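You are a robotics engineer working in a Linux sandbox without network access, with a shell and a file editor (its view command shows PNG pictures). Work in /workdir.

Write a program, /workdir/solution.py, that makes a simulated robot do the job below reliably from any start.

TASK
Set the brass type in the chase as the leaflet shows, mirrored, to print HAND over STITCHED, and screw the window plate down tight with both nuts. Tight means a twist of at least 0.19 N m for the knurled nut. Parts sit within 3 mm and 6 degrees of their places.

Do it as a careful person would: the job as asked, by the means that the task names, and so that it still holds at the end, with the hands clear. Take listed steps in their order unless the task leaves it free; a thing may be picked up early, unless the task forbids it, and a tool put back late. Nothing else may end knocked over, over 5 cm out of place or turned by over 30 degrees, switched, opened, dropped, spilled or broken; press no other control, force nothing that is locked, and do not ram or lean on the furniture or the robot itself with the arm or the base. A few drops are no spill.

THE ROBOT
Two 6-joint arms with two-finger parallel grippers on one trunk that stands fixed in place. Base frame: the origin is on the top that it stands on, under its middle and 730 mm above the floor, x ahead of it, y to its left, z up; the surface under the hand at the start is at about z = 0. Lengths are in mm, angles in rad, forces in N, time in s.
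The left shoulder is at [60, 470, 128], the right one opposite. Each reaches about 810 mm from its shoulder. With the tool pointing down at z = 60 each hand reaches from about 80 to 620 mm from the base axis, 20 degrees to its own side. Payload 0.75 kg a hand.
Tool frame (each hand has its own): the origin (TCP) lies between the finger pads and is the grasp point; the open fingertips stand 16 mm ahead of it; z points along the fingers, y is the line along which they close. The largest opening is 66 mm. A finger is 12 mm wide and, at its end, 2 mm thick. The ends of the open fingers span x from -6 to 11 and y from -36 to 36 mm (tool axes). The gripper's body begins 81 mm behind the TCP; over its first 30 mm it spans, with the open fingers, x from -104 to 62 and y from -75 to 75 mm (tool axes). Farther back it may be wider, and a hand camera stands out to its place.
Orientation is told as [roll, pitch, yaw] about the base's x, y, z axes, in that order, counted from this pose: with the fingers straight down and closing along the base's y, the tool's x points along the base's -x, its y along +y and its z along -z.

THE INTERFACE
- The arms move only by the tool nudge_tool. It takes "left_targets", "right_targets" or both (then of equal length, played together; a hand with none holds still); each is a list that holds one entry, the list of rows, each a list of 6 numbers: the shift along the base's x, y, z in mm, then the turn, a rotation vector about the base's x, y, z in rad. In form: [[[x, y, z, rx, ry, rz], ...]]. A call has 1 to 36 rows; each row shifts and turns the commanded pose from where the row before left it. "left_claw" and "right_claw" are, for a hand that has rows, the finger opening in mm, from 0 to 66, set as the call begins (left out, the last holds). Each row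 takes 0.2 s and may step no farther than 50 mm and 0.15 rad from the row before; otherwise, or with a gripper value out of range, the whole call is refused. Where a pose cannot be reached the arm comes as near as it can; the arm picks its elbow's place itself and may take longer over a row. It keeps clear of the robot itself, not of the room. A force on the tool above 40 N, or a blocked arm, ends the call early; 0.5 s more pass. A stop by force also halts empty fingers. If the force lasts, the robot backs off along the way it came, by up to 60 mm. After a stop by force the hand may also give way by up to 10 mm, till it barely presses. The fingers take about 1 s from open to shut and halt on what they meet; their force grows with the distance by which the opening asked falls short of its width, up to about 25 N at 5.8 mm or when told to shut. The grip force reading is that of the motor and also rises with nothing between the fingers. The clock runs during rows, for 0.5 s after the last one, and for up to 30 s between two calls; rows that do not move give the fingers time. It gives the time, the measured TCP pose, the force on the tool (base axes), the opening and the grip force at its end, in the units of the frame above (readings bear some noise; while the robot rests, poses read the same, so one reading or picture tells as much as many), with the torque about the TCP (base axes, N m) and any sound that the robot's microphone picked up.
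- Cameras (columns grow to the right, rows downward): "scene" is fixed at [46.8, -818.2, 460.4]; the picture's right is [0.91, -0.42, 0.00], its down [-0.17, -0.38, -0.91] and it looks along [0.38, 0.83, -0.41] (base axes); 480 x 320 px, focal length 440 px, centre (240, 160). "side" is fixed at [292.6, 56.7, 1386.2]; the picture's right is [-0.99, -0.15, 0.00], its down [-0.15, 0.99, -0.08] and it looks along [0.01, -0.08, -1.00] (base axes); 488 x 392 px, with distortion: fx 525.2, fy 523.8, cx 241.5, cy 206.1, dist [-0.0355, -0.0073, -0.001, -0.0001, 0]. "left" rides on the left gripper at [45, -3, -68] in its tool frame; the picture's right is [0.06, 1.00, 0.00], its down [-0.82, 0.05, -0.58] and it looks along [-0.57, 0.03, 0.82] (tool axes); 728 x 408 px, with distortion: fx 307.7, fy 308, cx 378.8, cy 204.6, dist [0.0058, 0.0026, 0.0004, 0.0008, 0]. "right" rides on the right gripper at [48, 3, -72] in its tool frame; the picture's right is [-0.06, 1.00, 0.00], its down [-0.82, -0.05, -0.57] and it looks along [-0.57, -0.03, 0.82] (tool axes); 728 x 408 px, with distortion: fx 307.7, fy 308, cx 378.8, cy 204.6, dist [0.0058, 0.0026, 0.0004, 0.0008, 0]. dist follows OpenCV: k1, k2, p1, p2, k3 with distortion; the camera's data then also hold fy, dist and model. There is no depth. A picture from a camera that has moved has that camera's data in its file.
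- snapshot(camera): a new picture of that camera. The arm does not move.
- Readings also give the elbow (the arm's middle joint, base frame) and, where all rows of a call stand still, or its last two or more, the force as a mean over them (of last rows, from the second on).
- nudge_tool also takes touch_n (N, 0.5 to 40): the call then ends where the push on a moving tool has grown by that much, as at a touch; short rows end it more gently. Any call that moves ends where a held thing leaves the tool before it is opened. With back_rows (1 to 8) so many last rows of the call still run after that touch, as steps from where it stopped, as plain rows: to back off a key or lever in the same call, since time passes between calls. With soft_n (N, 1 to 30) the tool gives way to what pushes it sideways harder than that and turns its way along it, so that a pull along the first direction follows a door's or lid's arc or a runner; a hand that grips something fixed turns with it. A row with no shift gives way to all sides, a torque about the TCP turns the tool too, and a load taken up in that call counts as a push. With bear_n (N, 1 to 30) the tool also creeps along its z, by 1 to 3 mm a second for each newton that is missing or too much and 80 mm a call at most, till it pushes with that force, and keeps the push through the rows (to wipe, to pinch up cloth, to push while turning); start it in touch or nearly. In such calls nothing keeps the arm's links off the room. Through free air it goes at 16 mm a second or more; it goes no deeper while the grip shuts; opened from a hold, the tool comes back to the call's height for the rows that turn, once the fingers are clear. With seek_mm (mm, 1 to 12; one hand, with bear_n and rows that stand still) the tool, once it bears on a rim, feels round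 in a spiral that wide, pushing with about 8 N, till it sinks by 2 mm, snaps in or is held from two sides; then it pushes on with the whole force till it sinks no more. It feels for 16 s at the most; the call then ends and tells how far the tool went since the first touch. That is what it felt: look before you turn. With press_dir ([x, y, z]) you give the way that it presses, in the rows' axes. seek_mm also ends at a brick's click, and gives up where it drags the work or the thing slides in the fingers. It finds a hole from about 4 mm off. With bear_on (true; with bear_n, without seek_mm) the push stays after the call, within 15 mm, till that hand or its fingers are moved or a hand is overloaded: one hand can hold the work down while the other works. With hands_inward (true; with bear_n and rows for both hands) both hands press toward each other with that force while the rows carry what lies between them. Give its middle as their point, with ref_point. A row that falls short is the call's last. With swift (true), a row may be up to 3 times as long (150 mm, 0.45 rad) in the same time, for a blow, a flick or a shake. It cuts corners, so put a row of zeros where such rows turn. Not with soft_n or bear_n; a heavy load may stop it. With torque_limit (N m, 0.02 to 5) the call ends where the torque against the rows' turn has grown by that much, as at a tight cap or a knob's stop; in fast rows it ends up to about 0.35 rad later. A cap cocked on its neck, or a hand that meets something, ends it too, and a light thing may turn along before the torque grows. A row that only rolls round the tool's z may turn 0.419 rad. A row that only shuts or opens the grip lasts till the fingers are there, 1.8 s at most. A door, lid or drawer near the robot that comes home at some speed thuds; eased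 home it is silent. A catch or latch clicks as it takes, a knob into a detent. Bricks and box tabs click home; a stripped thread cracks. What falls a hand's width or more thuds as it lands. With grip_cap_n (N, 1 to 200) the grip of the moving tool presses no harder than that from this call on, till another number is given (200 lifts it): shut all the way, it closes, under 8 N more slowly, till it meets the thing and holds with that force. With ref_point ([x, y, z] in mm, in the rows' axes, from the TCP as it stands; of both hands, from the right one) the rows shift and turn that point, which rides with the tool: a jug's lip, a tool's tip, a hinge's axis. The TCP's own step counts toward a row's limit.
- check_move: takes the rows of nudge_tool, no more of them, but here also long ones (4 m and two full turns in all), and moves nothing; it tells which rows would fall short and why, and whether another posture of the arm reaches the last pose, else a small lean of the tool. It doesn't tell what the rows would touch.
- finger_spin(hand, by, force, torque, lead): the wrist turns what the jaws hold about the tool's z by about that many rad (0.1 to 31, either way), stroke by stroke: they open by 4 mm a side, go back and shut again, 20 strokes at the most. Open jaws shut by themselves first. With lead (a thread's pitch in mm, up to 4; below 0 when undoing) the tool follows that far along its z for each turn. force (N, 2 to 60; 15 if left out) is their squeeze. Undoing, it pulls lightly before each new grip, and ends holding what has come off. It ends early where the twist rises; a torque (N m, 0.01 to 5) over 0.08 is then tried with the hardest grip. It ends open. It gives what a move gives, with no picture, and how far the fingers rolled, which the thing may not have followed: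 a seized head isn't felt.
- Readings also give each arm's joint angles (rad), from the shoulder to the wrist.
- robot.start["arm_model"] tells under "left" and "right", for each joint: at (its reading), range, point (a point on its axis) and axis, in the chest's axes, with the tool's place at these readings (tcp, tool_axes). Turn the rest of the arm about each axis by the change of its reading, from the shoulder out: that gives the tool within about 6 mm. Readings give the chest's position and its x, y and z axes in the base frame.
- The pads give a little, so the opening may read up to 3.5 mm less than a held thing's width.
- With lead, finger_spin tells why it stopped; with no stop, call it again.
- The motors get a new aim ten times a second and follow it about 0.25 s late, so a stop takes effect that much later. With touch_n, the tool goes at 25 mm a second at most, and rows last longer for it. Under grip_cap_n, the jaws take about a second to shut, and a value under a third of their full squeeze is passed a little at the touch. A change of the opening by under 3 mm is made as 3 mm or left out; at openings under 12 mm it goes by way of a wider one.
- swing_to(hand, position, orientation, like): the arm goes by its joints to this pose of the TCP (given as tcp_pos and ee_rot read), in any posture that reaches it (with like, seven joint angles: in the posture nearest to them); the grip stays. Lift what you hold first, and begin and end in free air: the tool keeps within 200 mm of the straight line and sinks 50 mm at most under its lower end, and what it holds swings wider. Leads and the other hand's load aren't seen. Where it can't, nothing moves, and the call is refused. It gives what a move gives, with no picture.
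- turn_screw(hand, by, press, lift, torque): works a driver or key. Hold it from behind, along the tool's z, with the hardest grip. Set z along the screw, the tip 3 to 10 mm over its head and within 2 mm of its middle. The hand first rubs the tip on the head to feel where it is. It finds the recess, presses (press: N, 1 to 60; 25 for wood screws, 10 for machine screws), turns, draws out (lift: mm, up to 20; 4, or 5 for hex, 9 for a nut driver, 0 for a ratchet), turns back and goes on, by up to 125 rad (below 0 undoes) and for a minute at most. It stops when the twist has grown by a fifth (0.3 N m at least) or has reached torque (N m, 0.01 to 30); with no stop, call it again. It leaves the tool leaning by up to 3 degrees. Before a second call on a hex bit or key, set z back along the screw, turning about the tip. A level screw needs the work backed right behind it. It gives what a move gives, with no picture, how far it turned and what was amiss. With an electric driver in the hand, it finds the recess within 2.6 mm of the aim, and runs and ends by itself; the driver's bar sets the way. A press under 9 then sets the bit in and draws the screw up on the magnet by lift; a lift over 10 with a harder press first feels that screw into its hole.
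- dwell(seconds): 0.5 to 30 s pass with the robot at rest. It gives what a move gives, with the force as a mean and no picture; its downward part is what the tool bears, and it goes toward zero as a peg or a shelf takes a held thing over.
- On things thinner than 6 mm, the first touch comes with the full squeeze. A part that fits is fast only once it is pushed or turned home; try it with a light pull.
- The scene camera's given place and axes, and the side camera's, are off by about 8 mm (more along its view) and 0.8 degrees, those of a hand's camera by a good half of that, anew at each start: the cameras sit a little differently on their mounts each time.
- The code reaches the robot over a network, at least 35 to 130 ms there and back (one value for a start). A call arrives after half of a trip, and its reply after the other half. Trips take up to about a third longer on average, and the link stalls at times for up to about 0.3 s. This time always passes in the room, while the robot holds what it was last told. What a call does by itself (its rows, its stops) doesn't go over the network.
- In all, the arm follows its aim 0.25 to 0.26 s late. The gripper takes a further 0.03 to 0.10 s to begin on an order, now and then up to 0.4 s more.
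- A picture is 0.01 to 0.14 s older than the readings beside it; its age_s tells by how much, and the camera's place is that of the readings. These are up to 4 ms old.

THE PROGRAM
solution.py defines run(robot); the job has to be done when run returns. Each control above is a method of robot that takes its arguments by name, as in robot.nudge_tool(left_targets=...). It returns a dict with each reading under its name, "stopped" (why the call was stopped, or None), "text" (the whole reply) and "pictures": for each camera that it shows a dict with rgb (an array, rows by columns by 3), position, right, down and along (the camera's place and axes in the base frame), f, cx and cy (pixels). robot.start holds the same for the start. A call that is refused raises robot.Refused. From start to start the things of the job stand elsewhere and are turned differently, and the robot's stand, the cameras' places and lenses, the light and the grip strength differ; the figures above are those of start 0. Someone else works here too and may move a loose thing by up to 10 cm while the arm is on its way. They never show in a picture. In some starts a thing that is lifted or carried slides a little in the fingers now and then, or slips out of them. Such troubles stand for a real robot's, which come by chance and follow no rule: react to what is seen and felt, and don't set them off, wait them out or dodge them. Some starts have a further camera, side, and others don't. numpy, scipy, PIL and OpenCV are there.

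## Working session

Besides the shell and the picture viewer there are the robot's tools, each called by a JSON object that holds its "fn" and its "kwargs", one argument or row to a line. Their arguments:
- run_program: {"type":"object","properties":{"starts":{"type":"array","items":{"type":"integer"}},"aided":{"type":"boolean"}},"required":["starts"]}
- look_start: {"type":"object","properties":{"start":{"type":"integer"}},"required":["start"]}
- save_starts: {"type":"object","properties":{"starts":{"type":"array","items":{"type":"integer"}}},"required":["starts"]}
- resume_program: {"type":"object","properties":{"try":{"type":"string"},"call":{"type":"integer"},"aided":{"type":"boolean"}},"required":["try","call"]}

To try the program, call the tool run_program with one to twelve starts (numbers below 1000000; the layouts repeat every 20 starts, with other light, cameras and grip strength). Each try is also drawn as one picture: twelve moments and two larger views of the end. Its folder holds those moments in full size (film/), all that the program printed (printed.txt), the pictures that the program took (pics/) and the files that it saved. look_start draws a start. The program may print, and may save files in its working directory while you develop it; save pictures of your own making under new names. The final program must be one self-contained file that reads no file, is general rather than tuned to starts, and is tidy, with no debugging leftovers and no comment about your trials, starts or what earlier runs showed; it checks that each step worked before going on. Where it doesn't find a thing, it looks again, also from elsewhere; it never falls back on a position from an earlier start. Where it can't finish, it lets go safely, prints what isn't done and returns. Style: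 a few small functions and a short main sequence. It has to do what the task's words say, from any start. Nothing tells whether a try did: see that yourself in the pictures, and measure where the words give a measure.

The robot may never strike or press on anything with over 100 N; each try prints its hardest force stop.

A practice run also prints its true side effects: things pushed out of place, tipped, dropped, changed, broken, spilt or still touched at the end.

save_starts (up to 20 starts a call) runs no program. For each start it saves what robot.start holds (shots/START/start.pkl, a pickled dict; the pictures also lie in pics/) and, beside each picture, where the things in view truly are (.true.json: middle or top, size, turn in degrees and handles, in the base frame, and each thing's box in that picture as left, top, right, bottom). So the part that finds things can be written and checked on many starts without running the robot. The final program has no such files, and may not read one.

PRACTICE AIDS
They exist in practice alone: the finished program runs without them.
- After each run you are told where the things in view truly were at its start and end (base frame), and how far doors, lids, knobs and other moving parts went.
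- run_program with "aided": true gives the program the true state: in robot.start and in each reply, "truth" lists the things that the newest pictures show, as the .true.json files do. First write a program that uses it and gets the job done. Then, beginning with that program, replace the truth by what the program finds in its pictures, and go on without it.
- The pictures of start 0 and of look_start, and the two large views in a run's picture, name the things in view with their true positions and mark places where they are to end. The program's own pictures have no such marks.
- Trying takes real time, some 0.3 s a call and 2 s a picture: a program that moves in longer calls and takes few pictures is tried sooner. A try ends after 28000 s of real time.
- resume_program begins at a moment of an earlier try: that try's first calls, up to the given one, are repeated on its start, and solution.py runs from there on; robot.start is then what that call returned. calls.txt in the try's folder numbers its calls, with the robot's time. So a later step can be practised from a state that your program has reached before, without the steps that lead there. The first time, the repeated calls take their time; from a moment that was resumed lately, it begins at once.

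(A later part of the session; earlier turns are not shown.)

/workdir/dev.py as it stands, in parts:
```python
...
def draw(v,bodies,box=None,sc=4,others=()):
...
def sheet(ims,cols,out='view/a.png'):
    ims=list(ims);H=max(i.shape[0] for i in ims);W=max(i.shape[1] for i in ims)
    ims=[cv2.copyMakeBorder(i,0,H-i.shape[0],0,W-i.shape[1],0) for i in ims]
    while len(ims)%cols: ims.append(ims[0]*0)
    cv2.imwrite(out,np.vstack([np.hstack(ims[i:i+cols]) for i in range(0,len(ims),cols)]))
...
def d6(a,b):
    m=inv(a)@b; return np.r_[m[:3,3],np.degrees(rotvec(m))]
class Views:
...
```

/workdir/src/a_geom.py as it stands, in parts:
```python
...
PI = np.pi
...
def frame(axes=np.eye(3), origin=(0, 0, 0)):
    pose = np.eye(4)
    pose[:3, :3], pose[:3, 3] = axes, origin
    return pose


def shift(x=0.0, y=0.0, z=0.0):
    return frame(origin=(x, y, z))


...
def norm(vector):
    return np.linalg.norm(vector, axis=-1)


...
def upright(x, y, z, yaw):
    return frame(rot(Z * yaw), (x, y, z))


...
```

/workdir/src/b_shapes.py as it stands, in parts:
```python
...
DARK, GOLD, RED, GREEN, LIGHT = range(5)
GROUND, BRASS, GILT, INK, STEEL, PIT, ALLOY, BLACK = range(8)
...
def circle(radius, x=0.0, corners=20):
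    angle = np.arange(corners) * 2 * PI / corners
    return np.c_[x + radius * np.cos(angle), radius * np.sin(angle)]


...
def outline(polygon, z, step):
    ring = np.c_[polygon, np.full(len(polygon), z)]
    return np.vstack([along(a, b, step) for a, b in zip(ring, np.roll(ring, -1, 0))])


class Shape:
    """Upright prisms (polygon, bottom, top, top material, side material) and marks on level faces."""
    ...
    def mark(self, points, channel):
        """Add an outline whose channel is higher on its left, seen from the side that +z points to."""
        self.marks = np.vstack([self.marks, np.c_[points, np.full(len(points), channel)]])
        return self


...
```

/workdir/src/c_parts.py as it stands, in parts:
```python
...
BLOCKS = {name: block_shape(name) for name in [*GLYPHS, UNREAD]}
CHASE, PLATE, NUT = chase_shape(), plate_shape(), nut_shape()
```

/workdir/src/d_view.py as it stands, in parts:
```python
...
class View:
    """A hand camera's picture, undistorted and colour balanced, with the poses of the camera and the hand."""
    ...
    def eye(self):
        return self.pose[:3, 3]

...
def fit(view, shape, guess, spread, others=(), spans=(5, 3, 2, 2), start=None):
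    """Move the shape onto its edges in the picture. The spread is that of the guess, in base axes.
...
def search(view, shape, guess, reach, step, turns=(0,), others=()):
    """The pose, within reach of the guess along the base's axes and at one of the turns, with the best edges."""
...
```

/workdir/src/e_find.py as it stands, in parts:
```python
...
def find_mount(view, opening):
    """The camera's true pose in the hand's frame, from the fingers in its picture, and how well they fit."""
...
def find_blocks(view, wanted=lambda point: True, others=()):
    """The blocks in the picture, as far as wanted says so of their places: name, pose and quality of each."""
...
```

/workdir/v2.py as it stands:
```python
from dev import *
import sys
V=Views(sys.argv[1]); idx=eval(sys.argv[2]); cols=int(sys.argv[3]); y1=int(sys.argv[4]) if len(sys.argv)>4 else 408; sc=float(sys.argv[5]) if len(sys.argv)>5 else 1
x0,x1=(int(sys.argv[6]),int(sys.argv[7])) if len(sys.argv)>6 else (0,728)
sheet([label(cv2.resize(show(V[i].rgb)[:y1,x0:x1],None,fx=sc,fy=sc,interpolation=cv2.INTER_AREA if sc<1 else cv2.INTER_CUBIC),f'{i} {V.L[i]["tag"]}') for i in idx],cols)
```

```bash
cd /workdir && head -16 runs/008_start1/printed.txt; python3 v2.py 008 "[9,10,12,14,15,16,17,18,19,20,21,22]" 3 260 1 120 630
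```

```text
[-47.02  -0.66  67.29] 0.9878048780487805
[-47.49   3.37  70.55] 0.9878048780487805
axis [297.78  -8.52  32.38  -0.53   0.08 -89.31] 0.8365758754863813 430 [1101.09  645.02  875.41    2.61 1623.6   198.3 ]
axis [298.25  -8.33  31.36  -0.2   -0.65 -88.83] 0.9631490787269682 575 [1101.83  656.77  854.34    3.33 1635.78  886.11]
axis [299.11  -7.75  31.31  -0.28  -1.21 -88.9 ] 0.9021113243761996 470 [1101.55  656.06  856.28    3.99 1634.27 1588.86]
axis [298.81  -8.49  33.09  -0.86  -1.6  -89.01] 0.7158081705150977 403 [1102.1   657.46  854.13    0.95 1635.95 2286.24]
axis [297.86  -8.34  31.46  -0.06  -1.03 -89.28] 0.9546218487394958 568 [1101.67  660.6   844.21    2.   1642.19  901.87]
axis [298.08  -6.83  33.35   0.72   0.4  -89.31] 0.7705544933078394 403 [1101.88  659.56  847.41    3.13 1639.58 -502.84]
axis [298.44  -7.31  31.15   0.76  -0.55 -89.39] 0.6797385620915033 416 [ 1101.69   659.86   847.87    -0.4   1639.07 -1898.27]
  near [-0.68 -0.51  1.5  -0.1  -0.33 -0.  ] 0.7909090909090909 87 hand [ 1.04  0.57 68.78  0.01  0.23 -0.13]
  near [ 1.45 -0.    0.02 -0.1  -0.11  0.  ] 0.8130841121495327 87 hand [ 0.8  -1.44 30.8  -0.05  0.39  0.1 ]
  near [-0.43  0.27 -0.87 -0.34 -0.01  0.  ] 0.7946428571428571 89 hand [ 0.85 -0.83 18.32  0.31 -0.02 -0.03]
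  at [ 0.29  0.42  0.28  0.36  0.22 -0.  ] 0.6216216216216216 69 hand [-0.17  0.18 -0.61 -0.42 -0.05 -0.21]
  op 24.7
  held [ -0.71   0.06 -13.11   0.09   0.17   0.  ] 0.5526315789473685 42
   high nut on stud [-2.37  0.59 50.57  1.5   0.52 -0.84] q 0.91 359 0.69 52 C [302.03  -8.4   31.93  -0.92  -1.46 -89.33]
```

View /workdir/view/a.png

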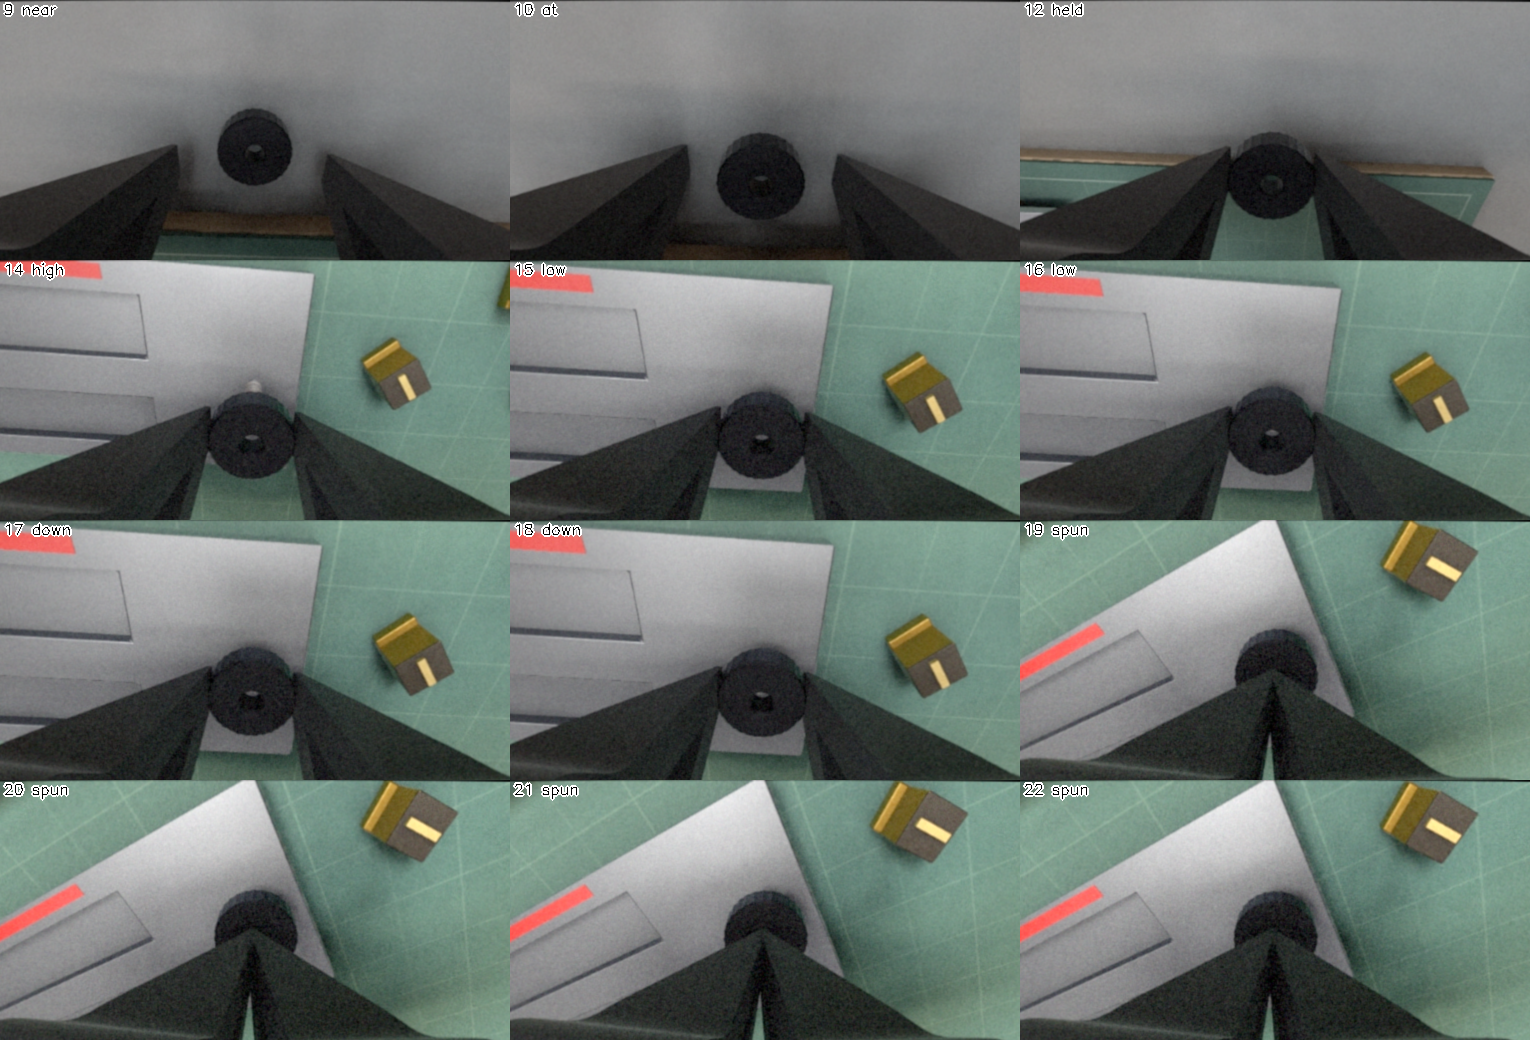

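```bash
cd /workdir && cat > m3.py <<'EOF'
from dev import *
V=Views('008'); ims=[]
C=upright(299.5,-7,32,-PI/2+.01); 
for R,H in((13,9),(13,10)):
  N=Shape([(circle(R, corners=32), -H/2, H/2, BLACK, BLACK)], 1.2).mark(outline(circle(3.5)[::-1], H/2, 1.0), LIGHT)
  for i in (9,10,12,15,17,18,19,22):
    v=V[i]; g=v.hand@shift(-1,0,-14 if i>9 else -31); g=frame(np.eye(3),g[:3,3])
    P,q,n=fit(v,N,search(v,N,g,(4,4,10),1),[5,5,10,.02,.02,.001]); o=''
    if i>14: C,q1,n1=fit(v,CHASE,C,[3,3,3,.03,.03,.03],[(N,P)]); o=f'{d6(C,P)[:3]} {q1:.2f} hand {d6(C,v.hand)[:3]}'
    print(R,H,i,v.hand[:3,3],d6(v.hand,P)[:3],round(q,2),n,o)
    if H==10: ims.append(draw(v,[(N,P)],sc=3,box=(320,110,440,230)))
sheet(ims,4)
EOF
python3 m3.py; tail -12 runs/008_start1/calls.txt | cut -c1-200
```

```text
13 9 9 [115.95 218.22  37.99] [ -0.2    0.72 -34.88] 0.8 89 
13 9 10 [115.42 219.4   19.32] [  0.79  -0.07 -15.19] 0.65 72 
13 9 12 [115.23 218.66  94.47] [  0.84   0.07 -15.76] 0.57 42 
13 9 15 [299.94  92.8   63.31] [  0.71   0.03 -15.69] 0.68 50 [-99.2    2.61  17.51] 0.72 hand [-99.22   2.13  33.21]
13 9 17 [299.53  93.02  61.15] [ -0.76   0.05 -15.49] 0.71 50 [-99.65   0.94  15.4 ] 0.69 hand [-99.41   1.61  30.89]
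13 9 18 [299.47  93.05  60.47] [ -0.81   0.14 -14.67] 0.7 50 [-99.61   1.02  15.53] 0.71 hand [-99.55   1.79  30.2 ]
13 9 19 [300.84  89.87  69.37] [ -3.42   1.23 -24.14] 0.76 44 [-99.74   0.89  15.05] 0.79 hand [-97.06   3.3   39.19]
13 9 22 [300.2  90.4  68.4] [ -3.03   1.03 -23.27] 0.77 43 [-100.16    0.88   15.9 ] 0.85 hand [-97.73   3.07  39.16]
13 10 9 [115.95 218.22  37.99] [  0.21   0.7  -35.95] 0.74 84 
13 10 10 [115.42 219.4   19.32] [  1.39  -0.11 -16.32] 0.57 65 
13 10 12 [115.23 218.66  94.47] [  1.55   0.06 -17.11] 0.54 43 
13 10 15 [299.94  92.8   63.31] [  1.38   0.04 -16.98] 0.64 49 [-99.17   3.27  16.22] 0.70 hand [-99.18   2.13  33.22]
13 10 17 [299.53  93.02  61.15] [ -0.14   0.07 -16.74] 0.69 50 [-99.68   1.57  14.16] 0.69 hand [-99.41   1.61  30.9 ]
13 10 18 [299.47  93.05  60.47] [ -0.13   0.14 -16.01] 0.68 48 [-99.61   1.7   14.19] 0.71 hand [-99.55   1.79  30.2 ]
13 10 19 [300.84  89.87  69.37] [ -3.31   1.21 -23.97] 0.76 44 [-99.67   0.99  15.22] 0.78 hand [-97.06   3.31  39.19]
13 10 22 [300.2  90.4  68.4] [ -2.94   1.03 -23.04] 0.77 44 [-100.12    0.97   16.12] 0.84 hand [-97.74   3.08  39.15]
45 42.6 s nudge_tool
46 42.6 s snapshot
47 43.7 s nudge_tool
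48 43.8 s snapshot
49 116.6 s finger_spin
50 116.6 s snapshot
51 118.7 s finger_spin
52 118.8 s snapshot
53 120.9 s finger_spin
54 121.0 s snapshot
55 123.1 s finger_spin
56 123.1 s snapshot
```

View /workdir/view/a.png

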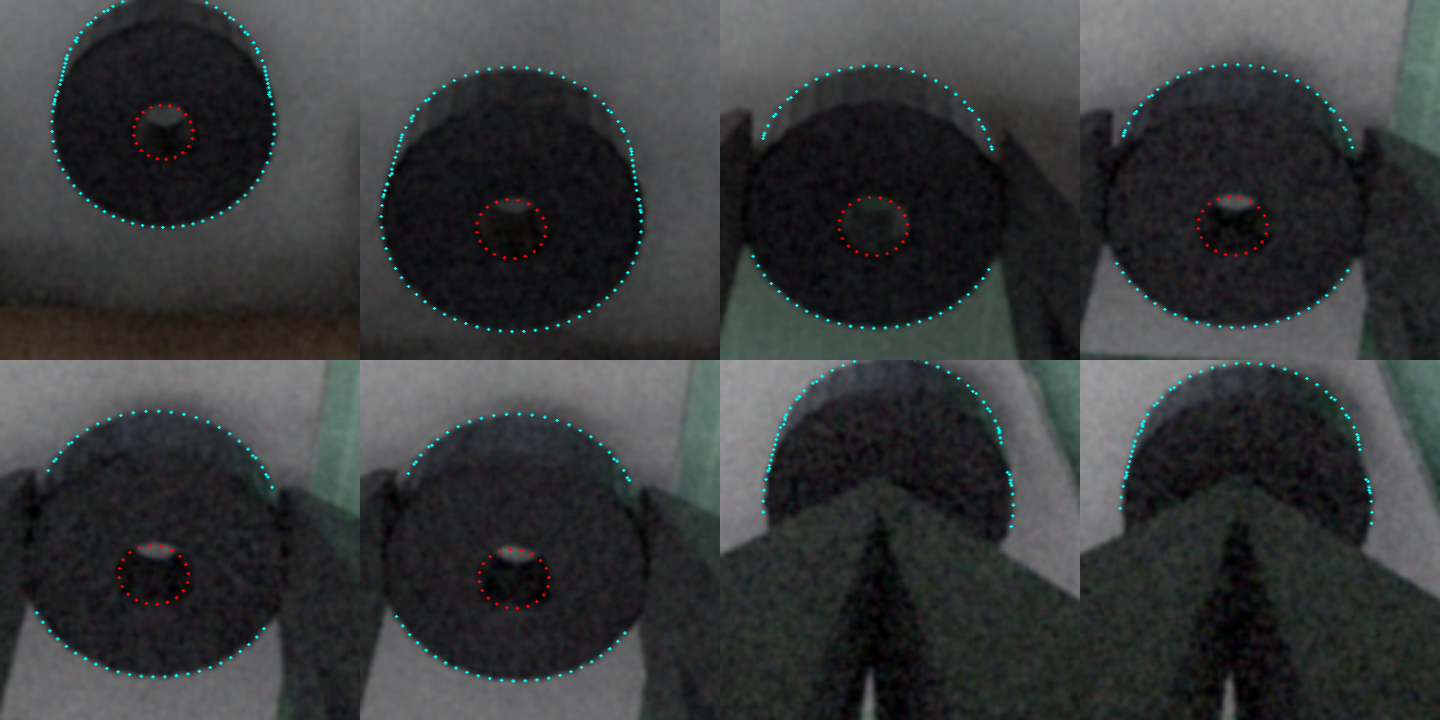

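```bash
cd /workdir
cat > m4.py <<'EOF'
from dev import *
V7=Views('007'); V8=Views('008')
N=Shape([(circle(13, corners=32), -4.5, 4.5, BLACK, BLACK)], 1.2)
for g in (1,1.5,2.2):
    def lin(v): v.rgb=(100*(np.maximum(v.rgb,0)/100)**g).astype(np.float32); return v
    o=[]
    for V,i in ((V7,0),(V7,3),(V7,4),(V8,7),(V8,8),(V8,9),(V8,10)):
        v=lin(V[i]); P,q,n=fit(v,N,search(v,N,shift(115,219,4),(9,9,6),1.5),[10,10,40,.02,.02,.001]); o.append((norm(P[:3,3]-v.eye),P[2,3]))
    print(g,'nut',np.array(o).T)
    o=[]
    for i in (0,1,2,7,8,9,10,11):
        v=lin(V7[i]); B=upright(242,284,15,np.radians(-156)); sh=BLOCKS['C']
        F=[f for f in find_blocks(V7[i]) if norm(f[1][:2,3]-B[:2,3])<30]
        if F: P,q,n=fit(v,sh,F[0][1],[10,10,40,.03,.03,.1]); o.append((norm(P[:3,3]-v.eye),P[2,3],q*100))
    print(g,'C',np.array(o).T)
    v=lin(V7[42]); m,q=find_mount(View.__new__(View) if 0 else (setattr(v,'hidden',v.hidden*0) or v),v.op); print(m[:3,3],q,v.l['mount'][:3,3])
    v=lin(V7[0]); m,q=find_mount((setattr(v,'hidden',v.hidden*0) or v),v.op); print(m[:3,3],q)
EOF
python3 m4.py
```

```text
1 nut [[359.56 279.12 195.94 161.69 124.5  112.4   95.35]
 [  0.83  -3.62   0.15   1.88   3.45   3.11   4.13]]
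1 C [[400.97 421.79 179.89 133.13 119.54 105.76]
 [  5.94   1.35  10.13  10.67  12.01  12.65]
 [ 81.01  80.36  86.08  90.45  91.67  89.74]]
[-46.96  -0.83  67.16] 0.9390243902439024 [-47.02  -0.66  67.29]
[-47.06  -0.81  67.31] 0.9634146341463414
1.5 nut [[354.61 275.47 194.06 160.39 123.76 111.79  94.75]
 [  5.74  -0.89   1.85   3.13   4.14   3.67   4.67]]
1.5 C [[401.67 416.73 179.78 133.21 119.35 105.55]
 [  5.36   5.46  10.22  10.64  12.2   12.73]
 [ 74.05  77.98  77.71  77.07  78.85  86.54]]
[-47.06  -0.82  67.48] 0.9512195121951219 [-47.02  -0.66  67.29]
[-47.12  -0.8   67.56] 0.9634146341463414
2.2 nut [[348.5  271.56 186.28 159.   123.   111.14  93.59]
 [ 11.79   2.01   8.83   4.46   4.84   4.26   5.74]]
2.2 C [[402.81 412.76 178.33 131.83 118.36 104.91]
 [  4.34   8.7   11.6   11.75  12.96  13.26]
 [ 65.19  67.26  68.79  68.79  62.82  76.92]]
[-47.17  -0.8   67.87] 0.9634146341463414 [-47.02  -0.66  67.29]
[-47.18  -0.78  67.83] 0.9512195121951219
```

```bash
cd /workdir && ls -la && wc -l src/*.py
```

```text
total 373036
drwxr-xr-x  9 agent agent      4096 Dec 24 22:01 .
drwxr-xr-x 22 root  root       4096 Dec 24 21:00 ..
-rw-r--r--  1 agent agent      4010 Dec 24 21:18 Ms.pkl
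drwxr-xr-x  2 agent agent      4096 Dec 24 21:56 __pycache__
-rw-r--r--  1 agent agent      1709 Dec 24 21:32 b1.py
-rw-r--r--  1 agent agent      2739 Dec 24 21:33 b2.py
-rw-r--r--  1 agent agent      1848 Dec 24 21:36 b3.py
-rw-r--r--  1 agent agent      1350 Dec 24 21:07 base0.py
-rw-r--r--  1 agent agent      1377 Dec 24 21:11 base1.py
-rw-r--r--  1 agent agent 203202581 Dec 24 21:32 blk.pkl
-rw-r--r--  1 agent agent 178246734 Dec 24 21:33 blk2.pkl
-rwxr-xr-x  1 agent agent       170 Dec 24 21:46 build.sh
-rw-r--r--  1 agent agent       834 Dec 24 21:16 crop.py
-rw-r--r--  1 agent agent      2733 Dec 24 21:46 dev.py
-rw-r--r--  1 agent agent      3869 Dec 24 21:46 e1.py
-rw-r--r--  1 agent agent      2853 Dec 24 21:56 e2.py
-rw-r--r--  1 agent agent      3169 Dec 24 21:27 f1.py
-rw-r--r--  1 agent agent      3383 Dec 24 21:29 f2.py
-rw-r--r--  1 agent agent       192 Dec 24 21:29 fg.npy
-rw-r--r--  1 agent agent      4429 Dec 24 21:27 fing.pkl
-rw-r--r--  1 agent agent      1288 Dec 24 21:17 g1.py
-rw-r--r--  1 agent agent      2530 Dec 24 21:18 g2.py
-rw-r--r--  1 agent agent       717 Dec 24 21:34 gl1.py
-rw-r--r--  1 agent agent      1827 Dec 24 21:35 gl2.py
-rw-r--r--  1 agent agent      1588 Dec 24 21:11 kin.py
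-rw-r--r--  1 agent agent       749 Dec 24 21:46 log.py
-rw-r--r--  1 agent agent       934 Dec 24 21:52 m1.py
-rw-r--r--  1 agent agent       598 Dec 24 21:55 m2.py
-rw-r--r--  1 agent agent       672 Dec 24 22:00 m3.py
-rw-r--r--  1 agent agent      1045 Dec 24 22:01 m4.py
-rw-r--r--  1 agent agent    297152 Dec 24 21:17 mask1.npy
-rw-r--r--  1 agent agent      1083 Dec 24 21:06 mont.py
drwxr-xr-x  2 agent agent      4096 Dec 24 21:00 pics
-rw-r--r--  1 agent agent       512 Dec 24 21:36 r1.py
-rw-r--r--  1 agent agent       987 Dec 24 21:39 r2.py
drwxr-xr-x 12 agent agent      4096 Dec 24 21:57 runs
-rw-r--r--  1 agent agent       643 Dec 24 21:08 sheet.py
drwxr-xr-x 22 agent agent      4096 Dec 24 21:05 shots
-rw-r--r--  1 agent agent     33108 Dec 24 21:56 solution.py
drwxr-xr-x  2 agent agent      4096 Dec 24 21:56 src
drwxr-xr-x  3 agent agent      4096 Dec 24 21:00 start0
-rw-r--r--  1 agent agent       490 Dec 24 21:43 t1.py
-rw-r--r--  1 agent agent      1117 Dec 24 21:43 t2.py
-rw-r--r--  1 agent agent       585 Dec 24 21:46 t3.py
-rw-r--r--  1 agent agent       655 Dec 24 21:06 tab.py
-rw-r--r--  1 agent agent       437 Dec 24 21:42 v1.py
-rw-r--r--  1 agent agent       438 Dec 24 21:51 v2.py
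drwxr-xr-x  2 agent agent      4096 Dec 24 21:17 view
-rw-r--r--  1 agent agent      3164 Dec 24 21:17 vis0.py
   73 src/a_geom.py
   73 src/b_shapes.py
   82 src/c_parts.py
  141 src/d_view.py
  112 src/e_find.py
  133 src/f_arm.py
  614 total
```

```bash
cd /workdir && cat src/a_geom.py src/b_shapes.py src/c_parts.py
```

```text
import cv2
import numpy as np
from scipy.spatial.transform import Rotation

PI = np.pi
X, Y, Z = np.eye(3)
HANDS = ("left", "right")


# ---------------------------------------------------------------- geometry

def rot(vector):
    return cv2.Rodrigues(np.asarray(vector, float))[0]


def rotvec(matrix):
    return Rotation.from_matrix(matrix[:3, :3]).as_rotvec()


def frame(axes=np.eye(3), origin=(0, 0, 0)):
    pose = np.eye(4)
    pose[:3, :3], pose[:3, 3] = axes, origin
    return pose


def shift(x=0.0, y=0.0, z=0.0):
    return frame(origin=(x, y, z))


def turn(vector):
    return frame(rot(vector))


def inv(pose):
    return frame(pose[:3, :3].T, -pose[:3, :3].T @ pose[:3, 3])


def apply(pose, points):
    return np.asarray(points, float) @ pose[:3, :3].T + pose[:3, 3]


def moved(pose, step):
    """The pose shifted by step[:3] and turned by step[3:] about its origin, in base axes."""
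    return frame(rot(step[3:]) @ pose[:3, :3], pose[:3, 3] + step[:3])


def between(a, b):
    """The step that takes pose a to pose b."""
    return np.r_[b[:3, 3] - a[:3, 3], rotvec(b[:3, :3] @ a[:3, :3].T)]


def norm(vector):
    return np.linalg.norm(vector, axis=-1)


def unit(vector):
    return vector / np.maximum(norm(vector), 1e-9)[..., None]


def heading(pose):
    return np.arctan2(pose[1, 0], pose[0, 0])


def wrap(angle, period=2 * PI):
    return (angle + period / 2) % period - period / 2


def upright(x, y, z, yaw):
    return frame(rot(Z * yaw), (x, y, z))


def grid(*axes):
    return np.stack(np.meshgrid(*axes, indexing="ij"), -1).reshape(-1, len(axes))


# ---------------------------------------------------------------- shapes

# An edge between two materials shows in the first colour channel in which their levels differ.
CHANNELS = np.array([[.4, -1.1, .2], [.5, .5, -1], [1, -.5, -.5], [-1.5, 2, -.5], [.33, .33, .33]])
DARK, GOLD, RED, GREEN, LIGHT = range(5)
GROUND, BRASS, GILT, INK, STEEL, PIT, ALLOY, BLACK = range(8)
LEVELS = np.array([[0, 0, 0, 1, 1], [0, 1, 0, 0, 0], [0, 1, 0, 0, 1], [0, 0, 0, 0, 1],
                   [0, 0, 0, 0, 1], [0, 0, 0, 0, 0], [0, 0, 0, 0, 2], [1, 0, 0, 0, 0]])


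def box(x0, x1, y0, y1):
    return np.array([[x0, y0], [x1, y0], [x1, y1], [x0, y1]], float)


def circle(radius, x=0.0, corners=20):
    angle = np.arange(corners) * 2 * PI / corners
    return np.c_[x + radius * np.cos(angle), radius * np.sin(angle)]


def along(a, b, step):
    """Points on a segment, clear of its ends, each with the segment's direction."""
    length = norm(b - a)
    count = max(1, int(length / step))
    share = (np.arange(count) + 0.5) / count
    return np.c_[a + share[:, None] * (b - a), np.tile((b - a) / length, (count, 1))]


def outline(polygon, z, step):
    ring = np.c_[polygon, np.full(len(polygon), z)]
    return np.vstack([along(a, b, step) for a, b in zip(ring, np.roll(ring, -1, 0))])


class Shape:
    """Upright prisms (polygon, bottom, top, top material, side material) and marks on level faces."""

    def __init__(self, prisms, step):
        self.parts, edges = [], [np.zeros((0, 6))]
        for polygon, low, high, top, side in prisms:
            sides = np.c_[unit(np.roll(polygon, -1, 0) - polygon) @ [[0, -1], [1, 0]], np.zeros(len(polygon))]
            offsets = np.r_[(sides[:, :2] * polygon).sum(1), high, -low]
            self.parts.append((np.vstack([sides, Z, -Z]), offsets, np.r_[[side] * len(polygon), top, side]))
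            edges += [outline(polygon, low, step), outline(polygon, high, step)]
            edges += [along(np.r_[p, low], np.r_[p, high], step) for p in polygon]
        self.edges = np.vstack(edges)
        self.radius = norm(self.edges[:, :3]).max(initial=0) + step
        self.marks = np.zeros((0, 7))

    def mark(self, points, channel):
        """Add an outline whose channel is higher on its left, seen from the side that +z points to."""
        self.marks = np.vstack([self.marks, np.c_[points, np.full(len(points), channel)]])
        return self


def cast(eye, rays, bodies):
    """Distance to the first surface along each ray, and its material."""
    depth, material = np.full(len(rays), 1e4), np.full(len(rays), GROUND)
    for shape, pose in bodies:
        to_middle = pose[:3, 3] - eye
        near = np.flatnonzero(to_middle @ to_middle - (rays @ to_middle) ** 2 < shape.radius ** 2)
        if not len(near):
            continue
        start, local = apply(inv(pose), eye), rays[near] @ pose[:3, :3]
        for normals, offsets, materials in shape.parts:
            slope = local @ normals.T
            reach = (offsets - normals @ start) / np.where(abs(slope) < 1e-9, 1e-9, slope)
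            entries = np.where(slope < 0, reach, -1e9)
            face, entry = entries.argmax(1), entries.max(1)
            hit = (entry < np.where(slope >= 0, reach, 1e9).min(1)) & (entry > 0) & (entry < depth[near])
            lit = np.where((materials == BRASS) & (normals @ pose[2, :3] > 0.85), GILT, materials)
            depth[near[hit]], material[near[hit]] = entry[hit], lit[face[hit]]
    return depth, material


# ---------------------------------------------------------------- the parts

# Outlines of the mirrored faces in tenths of a millimetre: x y x y ..., holes after a bar.
GLYPHS = {
    "A": "-59 -55 -34 -55 -20 -26 20 -26 34 -55 59 -55 10 55 -9 55|-10 -5 0 18 11 -5",
    "C": "-53 -45 -33 -53 -10 -55 16 -51 37 -39 50 -20 54 0 49 22 37 38 16 51 -10 55 -33 53 -53 45 -53 22 "
         "-32 31 -13 34 7 31 23 19 29 0 23 -19 7 -31 -13 -34 -32 -31 -53 -22",
    "D": "56 -55 56 55 5 55 -20 50 -40 37 -52 19 -56 0 -52 -20 -40 -38 -20 -50 5 -55|"
         "31 -34 5 -34 -16 -28 -27 -16 -31 0 -27 16 -16 28 5 34 31 34",
    "E": "36 -55 36 55 -35 55 -35 34 11 34 11 10 -33 10 -33 -10 11 -10 11 -34 -36 -34 -36 -55",
    "H": "52 -55 52 55 27 55 27 11 -27 11 -27 55 -52 55 -52 -55 -27 -55 -27 -11 27 -11 27 -55",
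    "I": "13 -55 13 55 -13 55 -13 -55",
    "N": "56 -55 56 55 35 55 -33 -16 -33 55 -56 55 -56 -55 -35 -55 33 16 33 -55",
    "S": "33 -45 33 -19 17 -31 3 -35 -7 -33 -12 -25 -6 -16 27 6 34 25 29 41 17 51 0 55 -15 53 -31 46 -31 22 "
         "-14 32 -2 34 7 32 10 25 5 17 -26 -3 -34 -25 -29 -43 -16 -52 0 -55 16 -53",
    "T": "13 -55 13 34 51 34 51 55 -51 55 -51 34 -13 34 -13 -55",
    "*": "0 -55 55 0 0 55 -55 0",
    "_": "",
}
GLYPHS = {name: [np.array(ring.split(), float).reshape(-1, 2) / 10 for ring in text.split("|") if ring]
          for name, text in GLYPHS.items()}
BLANK, UNREAD = "_", "?"
HALF_WAY_ROUND = "HINS*_?"
STUD = 99.0


def body_top(name):
    return 19.1 if name == BLANK else 22.3


def block_shape(name):
    """A type block: x along the row, y across it, the origin under the foot."""
    shape = Shape([(box(-7.5, 7.5, -10, 10), 0, 5, BRASS, BRASS),
                   (box(-7.5, 7.5, -7.1, 7.1), 5, body_top(name), BRASS if name == BLANK else INK, BRASS)], 1.2)
    for ring in GLYPHS.get(name, []):
        shape.mark(outline(ring, 24.4, 1.2), LIGHT)
    return shape


def chase_shape():
    """The chase: x to the right, y away from the red stripe, the origin in the middle of its top."""
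    walls = [box(-117.5, -60.5, -38, 38), box(60.5, 117.5, -38, 38), box(-60.5, 60.5, -38, -28.2),
             box(-60.5, 60.5, -7.3, 7.3), box(-60.5, 60.5, 28.2, 38)]
    prisms = [(wall, -5, 0, STEEL, PIT) for wall in walls] + [(box(-117.5, 117.5, -38, 38), -15, -5, PIT, PIT)]
    return Shape(prisms, 2.0).mark(outline(box(-50, 50, -36.1, -32.1), 0.1, 2.0), RED)


def plate_shape():
    """The window plate, with the axes of the chase and the origin in the middle of its underside."""
    bars = [box(-113, -60.6, -28.8, 28.8), box(60.6, 113, -28.8, 28.8), box(-60.6, 60.6, -28.8, -25.4),
            box(-60.6, 60.6, -10.2, 10.2), box(-60.6, 60.6, 25.4, 28.8)]
    shape = Shape([(bar, 0, 3, ALLOY, GROUND) for bar in bars], 2.0)
    for x in (-STUD, STUD):
        shape.mark(outline(circle(3.65, x)[::-1], 3, 1.0), LIGHT)
    return shape


def nut_shape():
    """A knurled nut, the origin in its middle."""
    return Shape([(circle(12.5, corners=32), -4.5, 4.5, BLACK, BLACK)], 1.2).mark(outline(circle(3.5)[::-1], 4.5, 1), LIGHT)


def finger_shape(opening):
    """The edges of the two fingers in the hand's frame."""
    shape = Shape([], 1.0)
    for side in (-1, 1):
        outer, tip, heel, inner = finger_corners(opening, side)
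        for a, b in ((outer, tip), (tip, heel), (heel, inner)):
            shape.mark(along(b, a, 1.5) if side > 0 else along(a, b, 1.5), LIGHT)
    return shape


def finger_corners(opening, side):
    """A finger's outline as the hand's camera sees it."""
    return np.array([[-12.2, 9.9, 2.8], [-8.9, 0.1, -16], [1.3, -0.1, -15.45], [12.4, 3.0, 14.5]]) * [1, side, 1] \
        + Y * side * opening / 2


BLOCKS = {name: block_shape(name) for name in [*GLYPHS, UNREAD]}
CHASE, PLATE, NUT = chase_shape(), plate_shape(), nut_shape()
```

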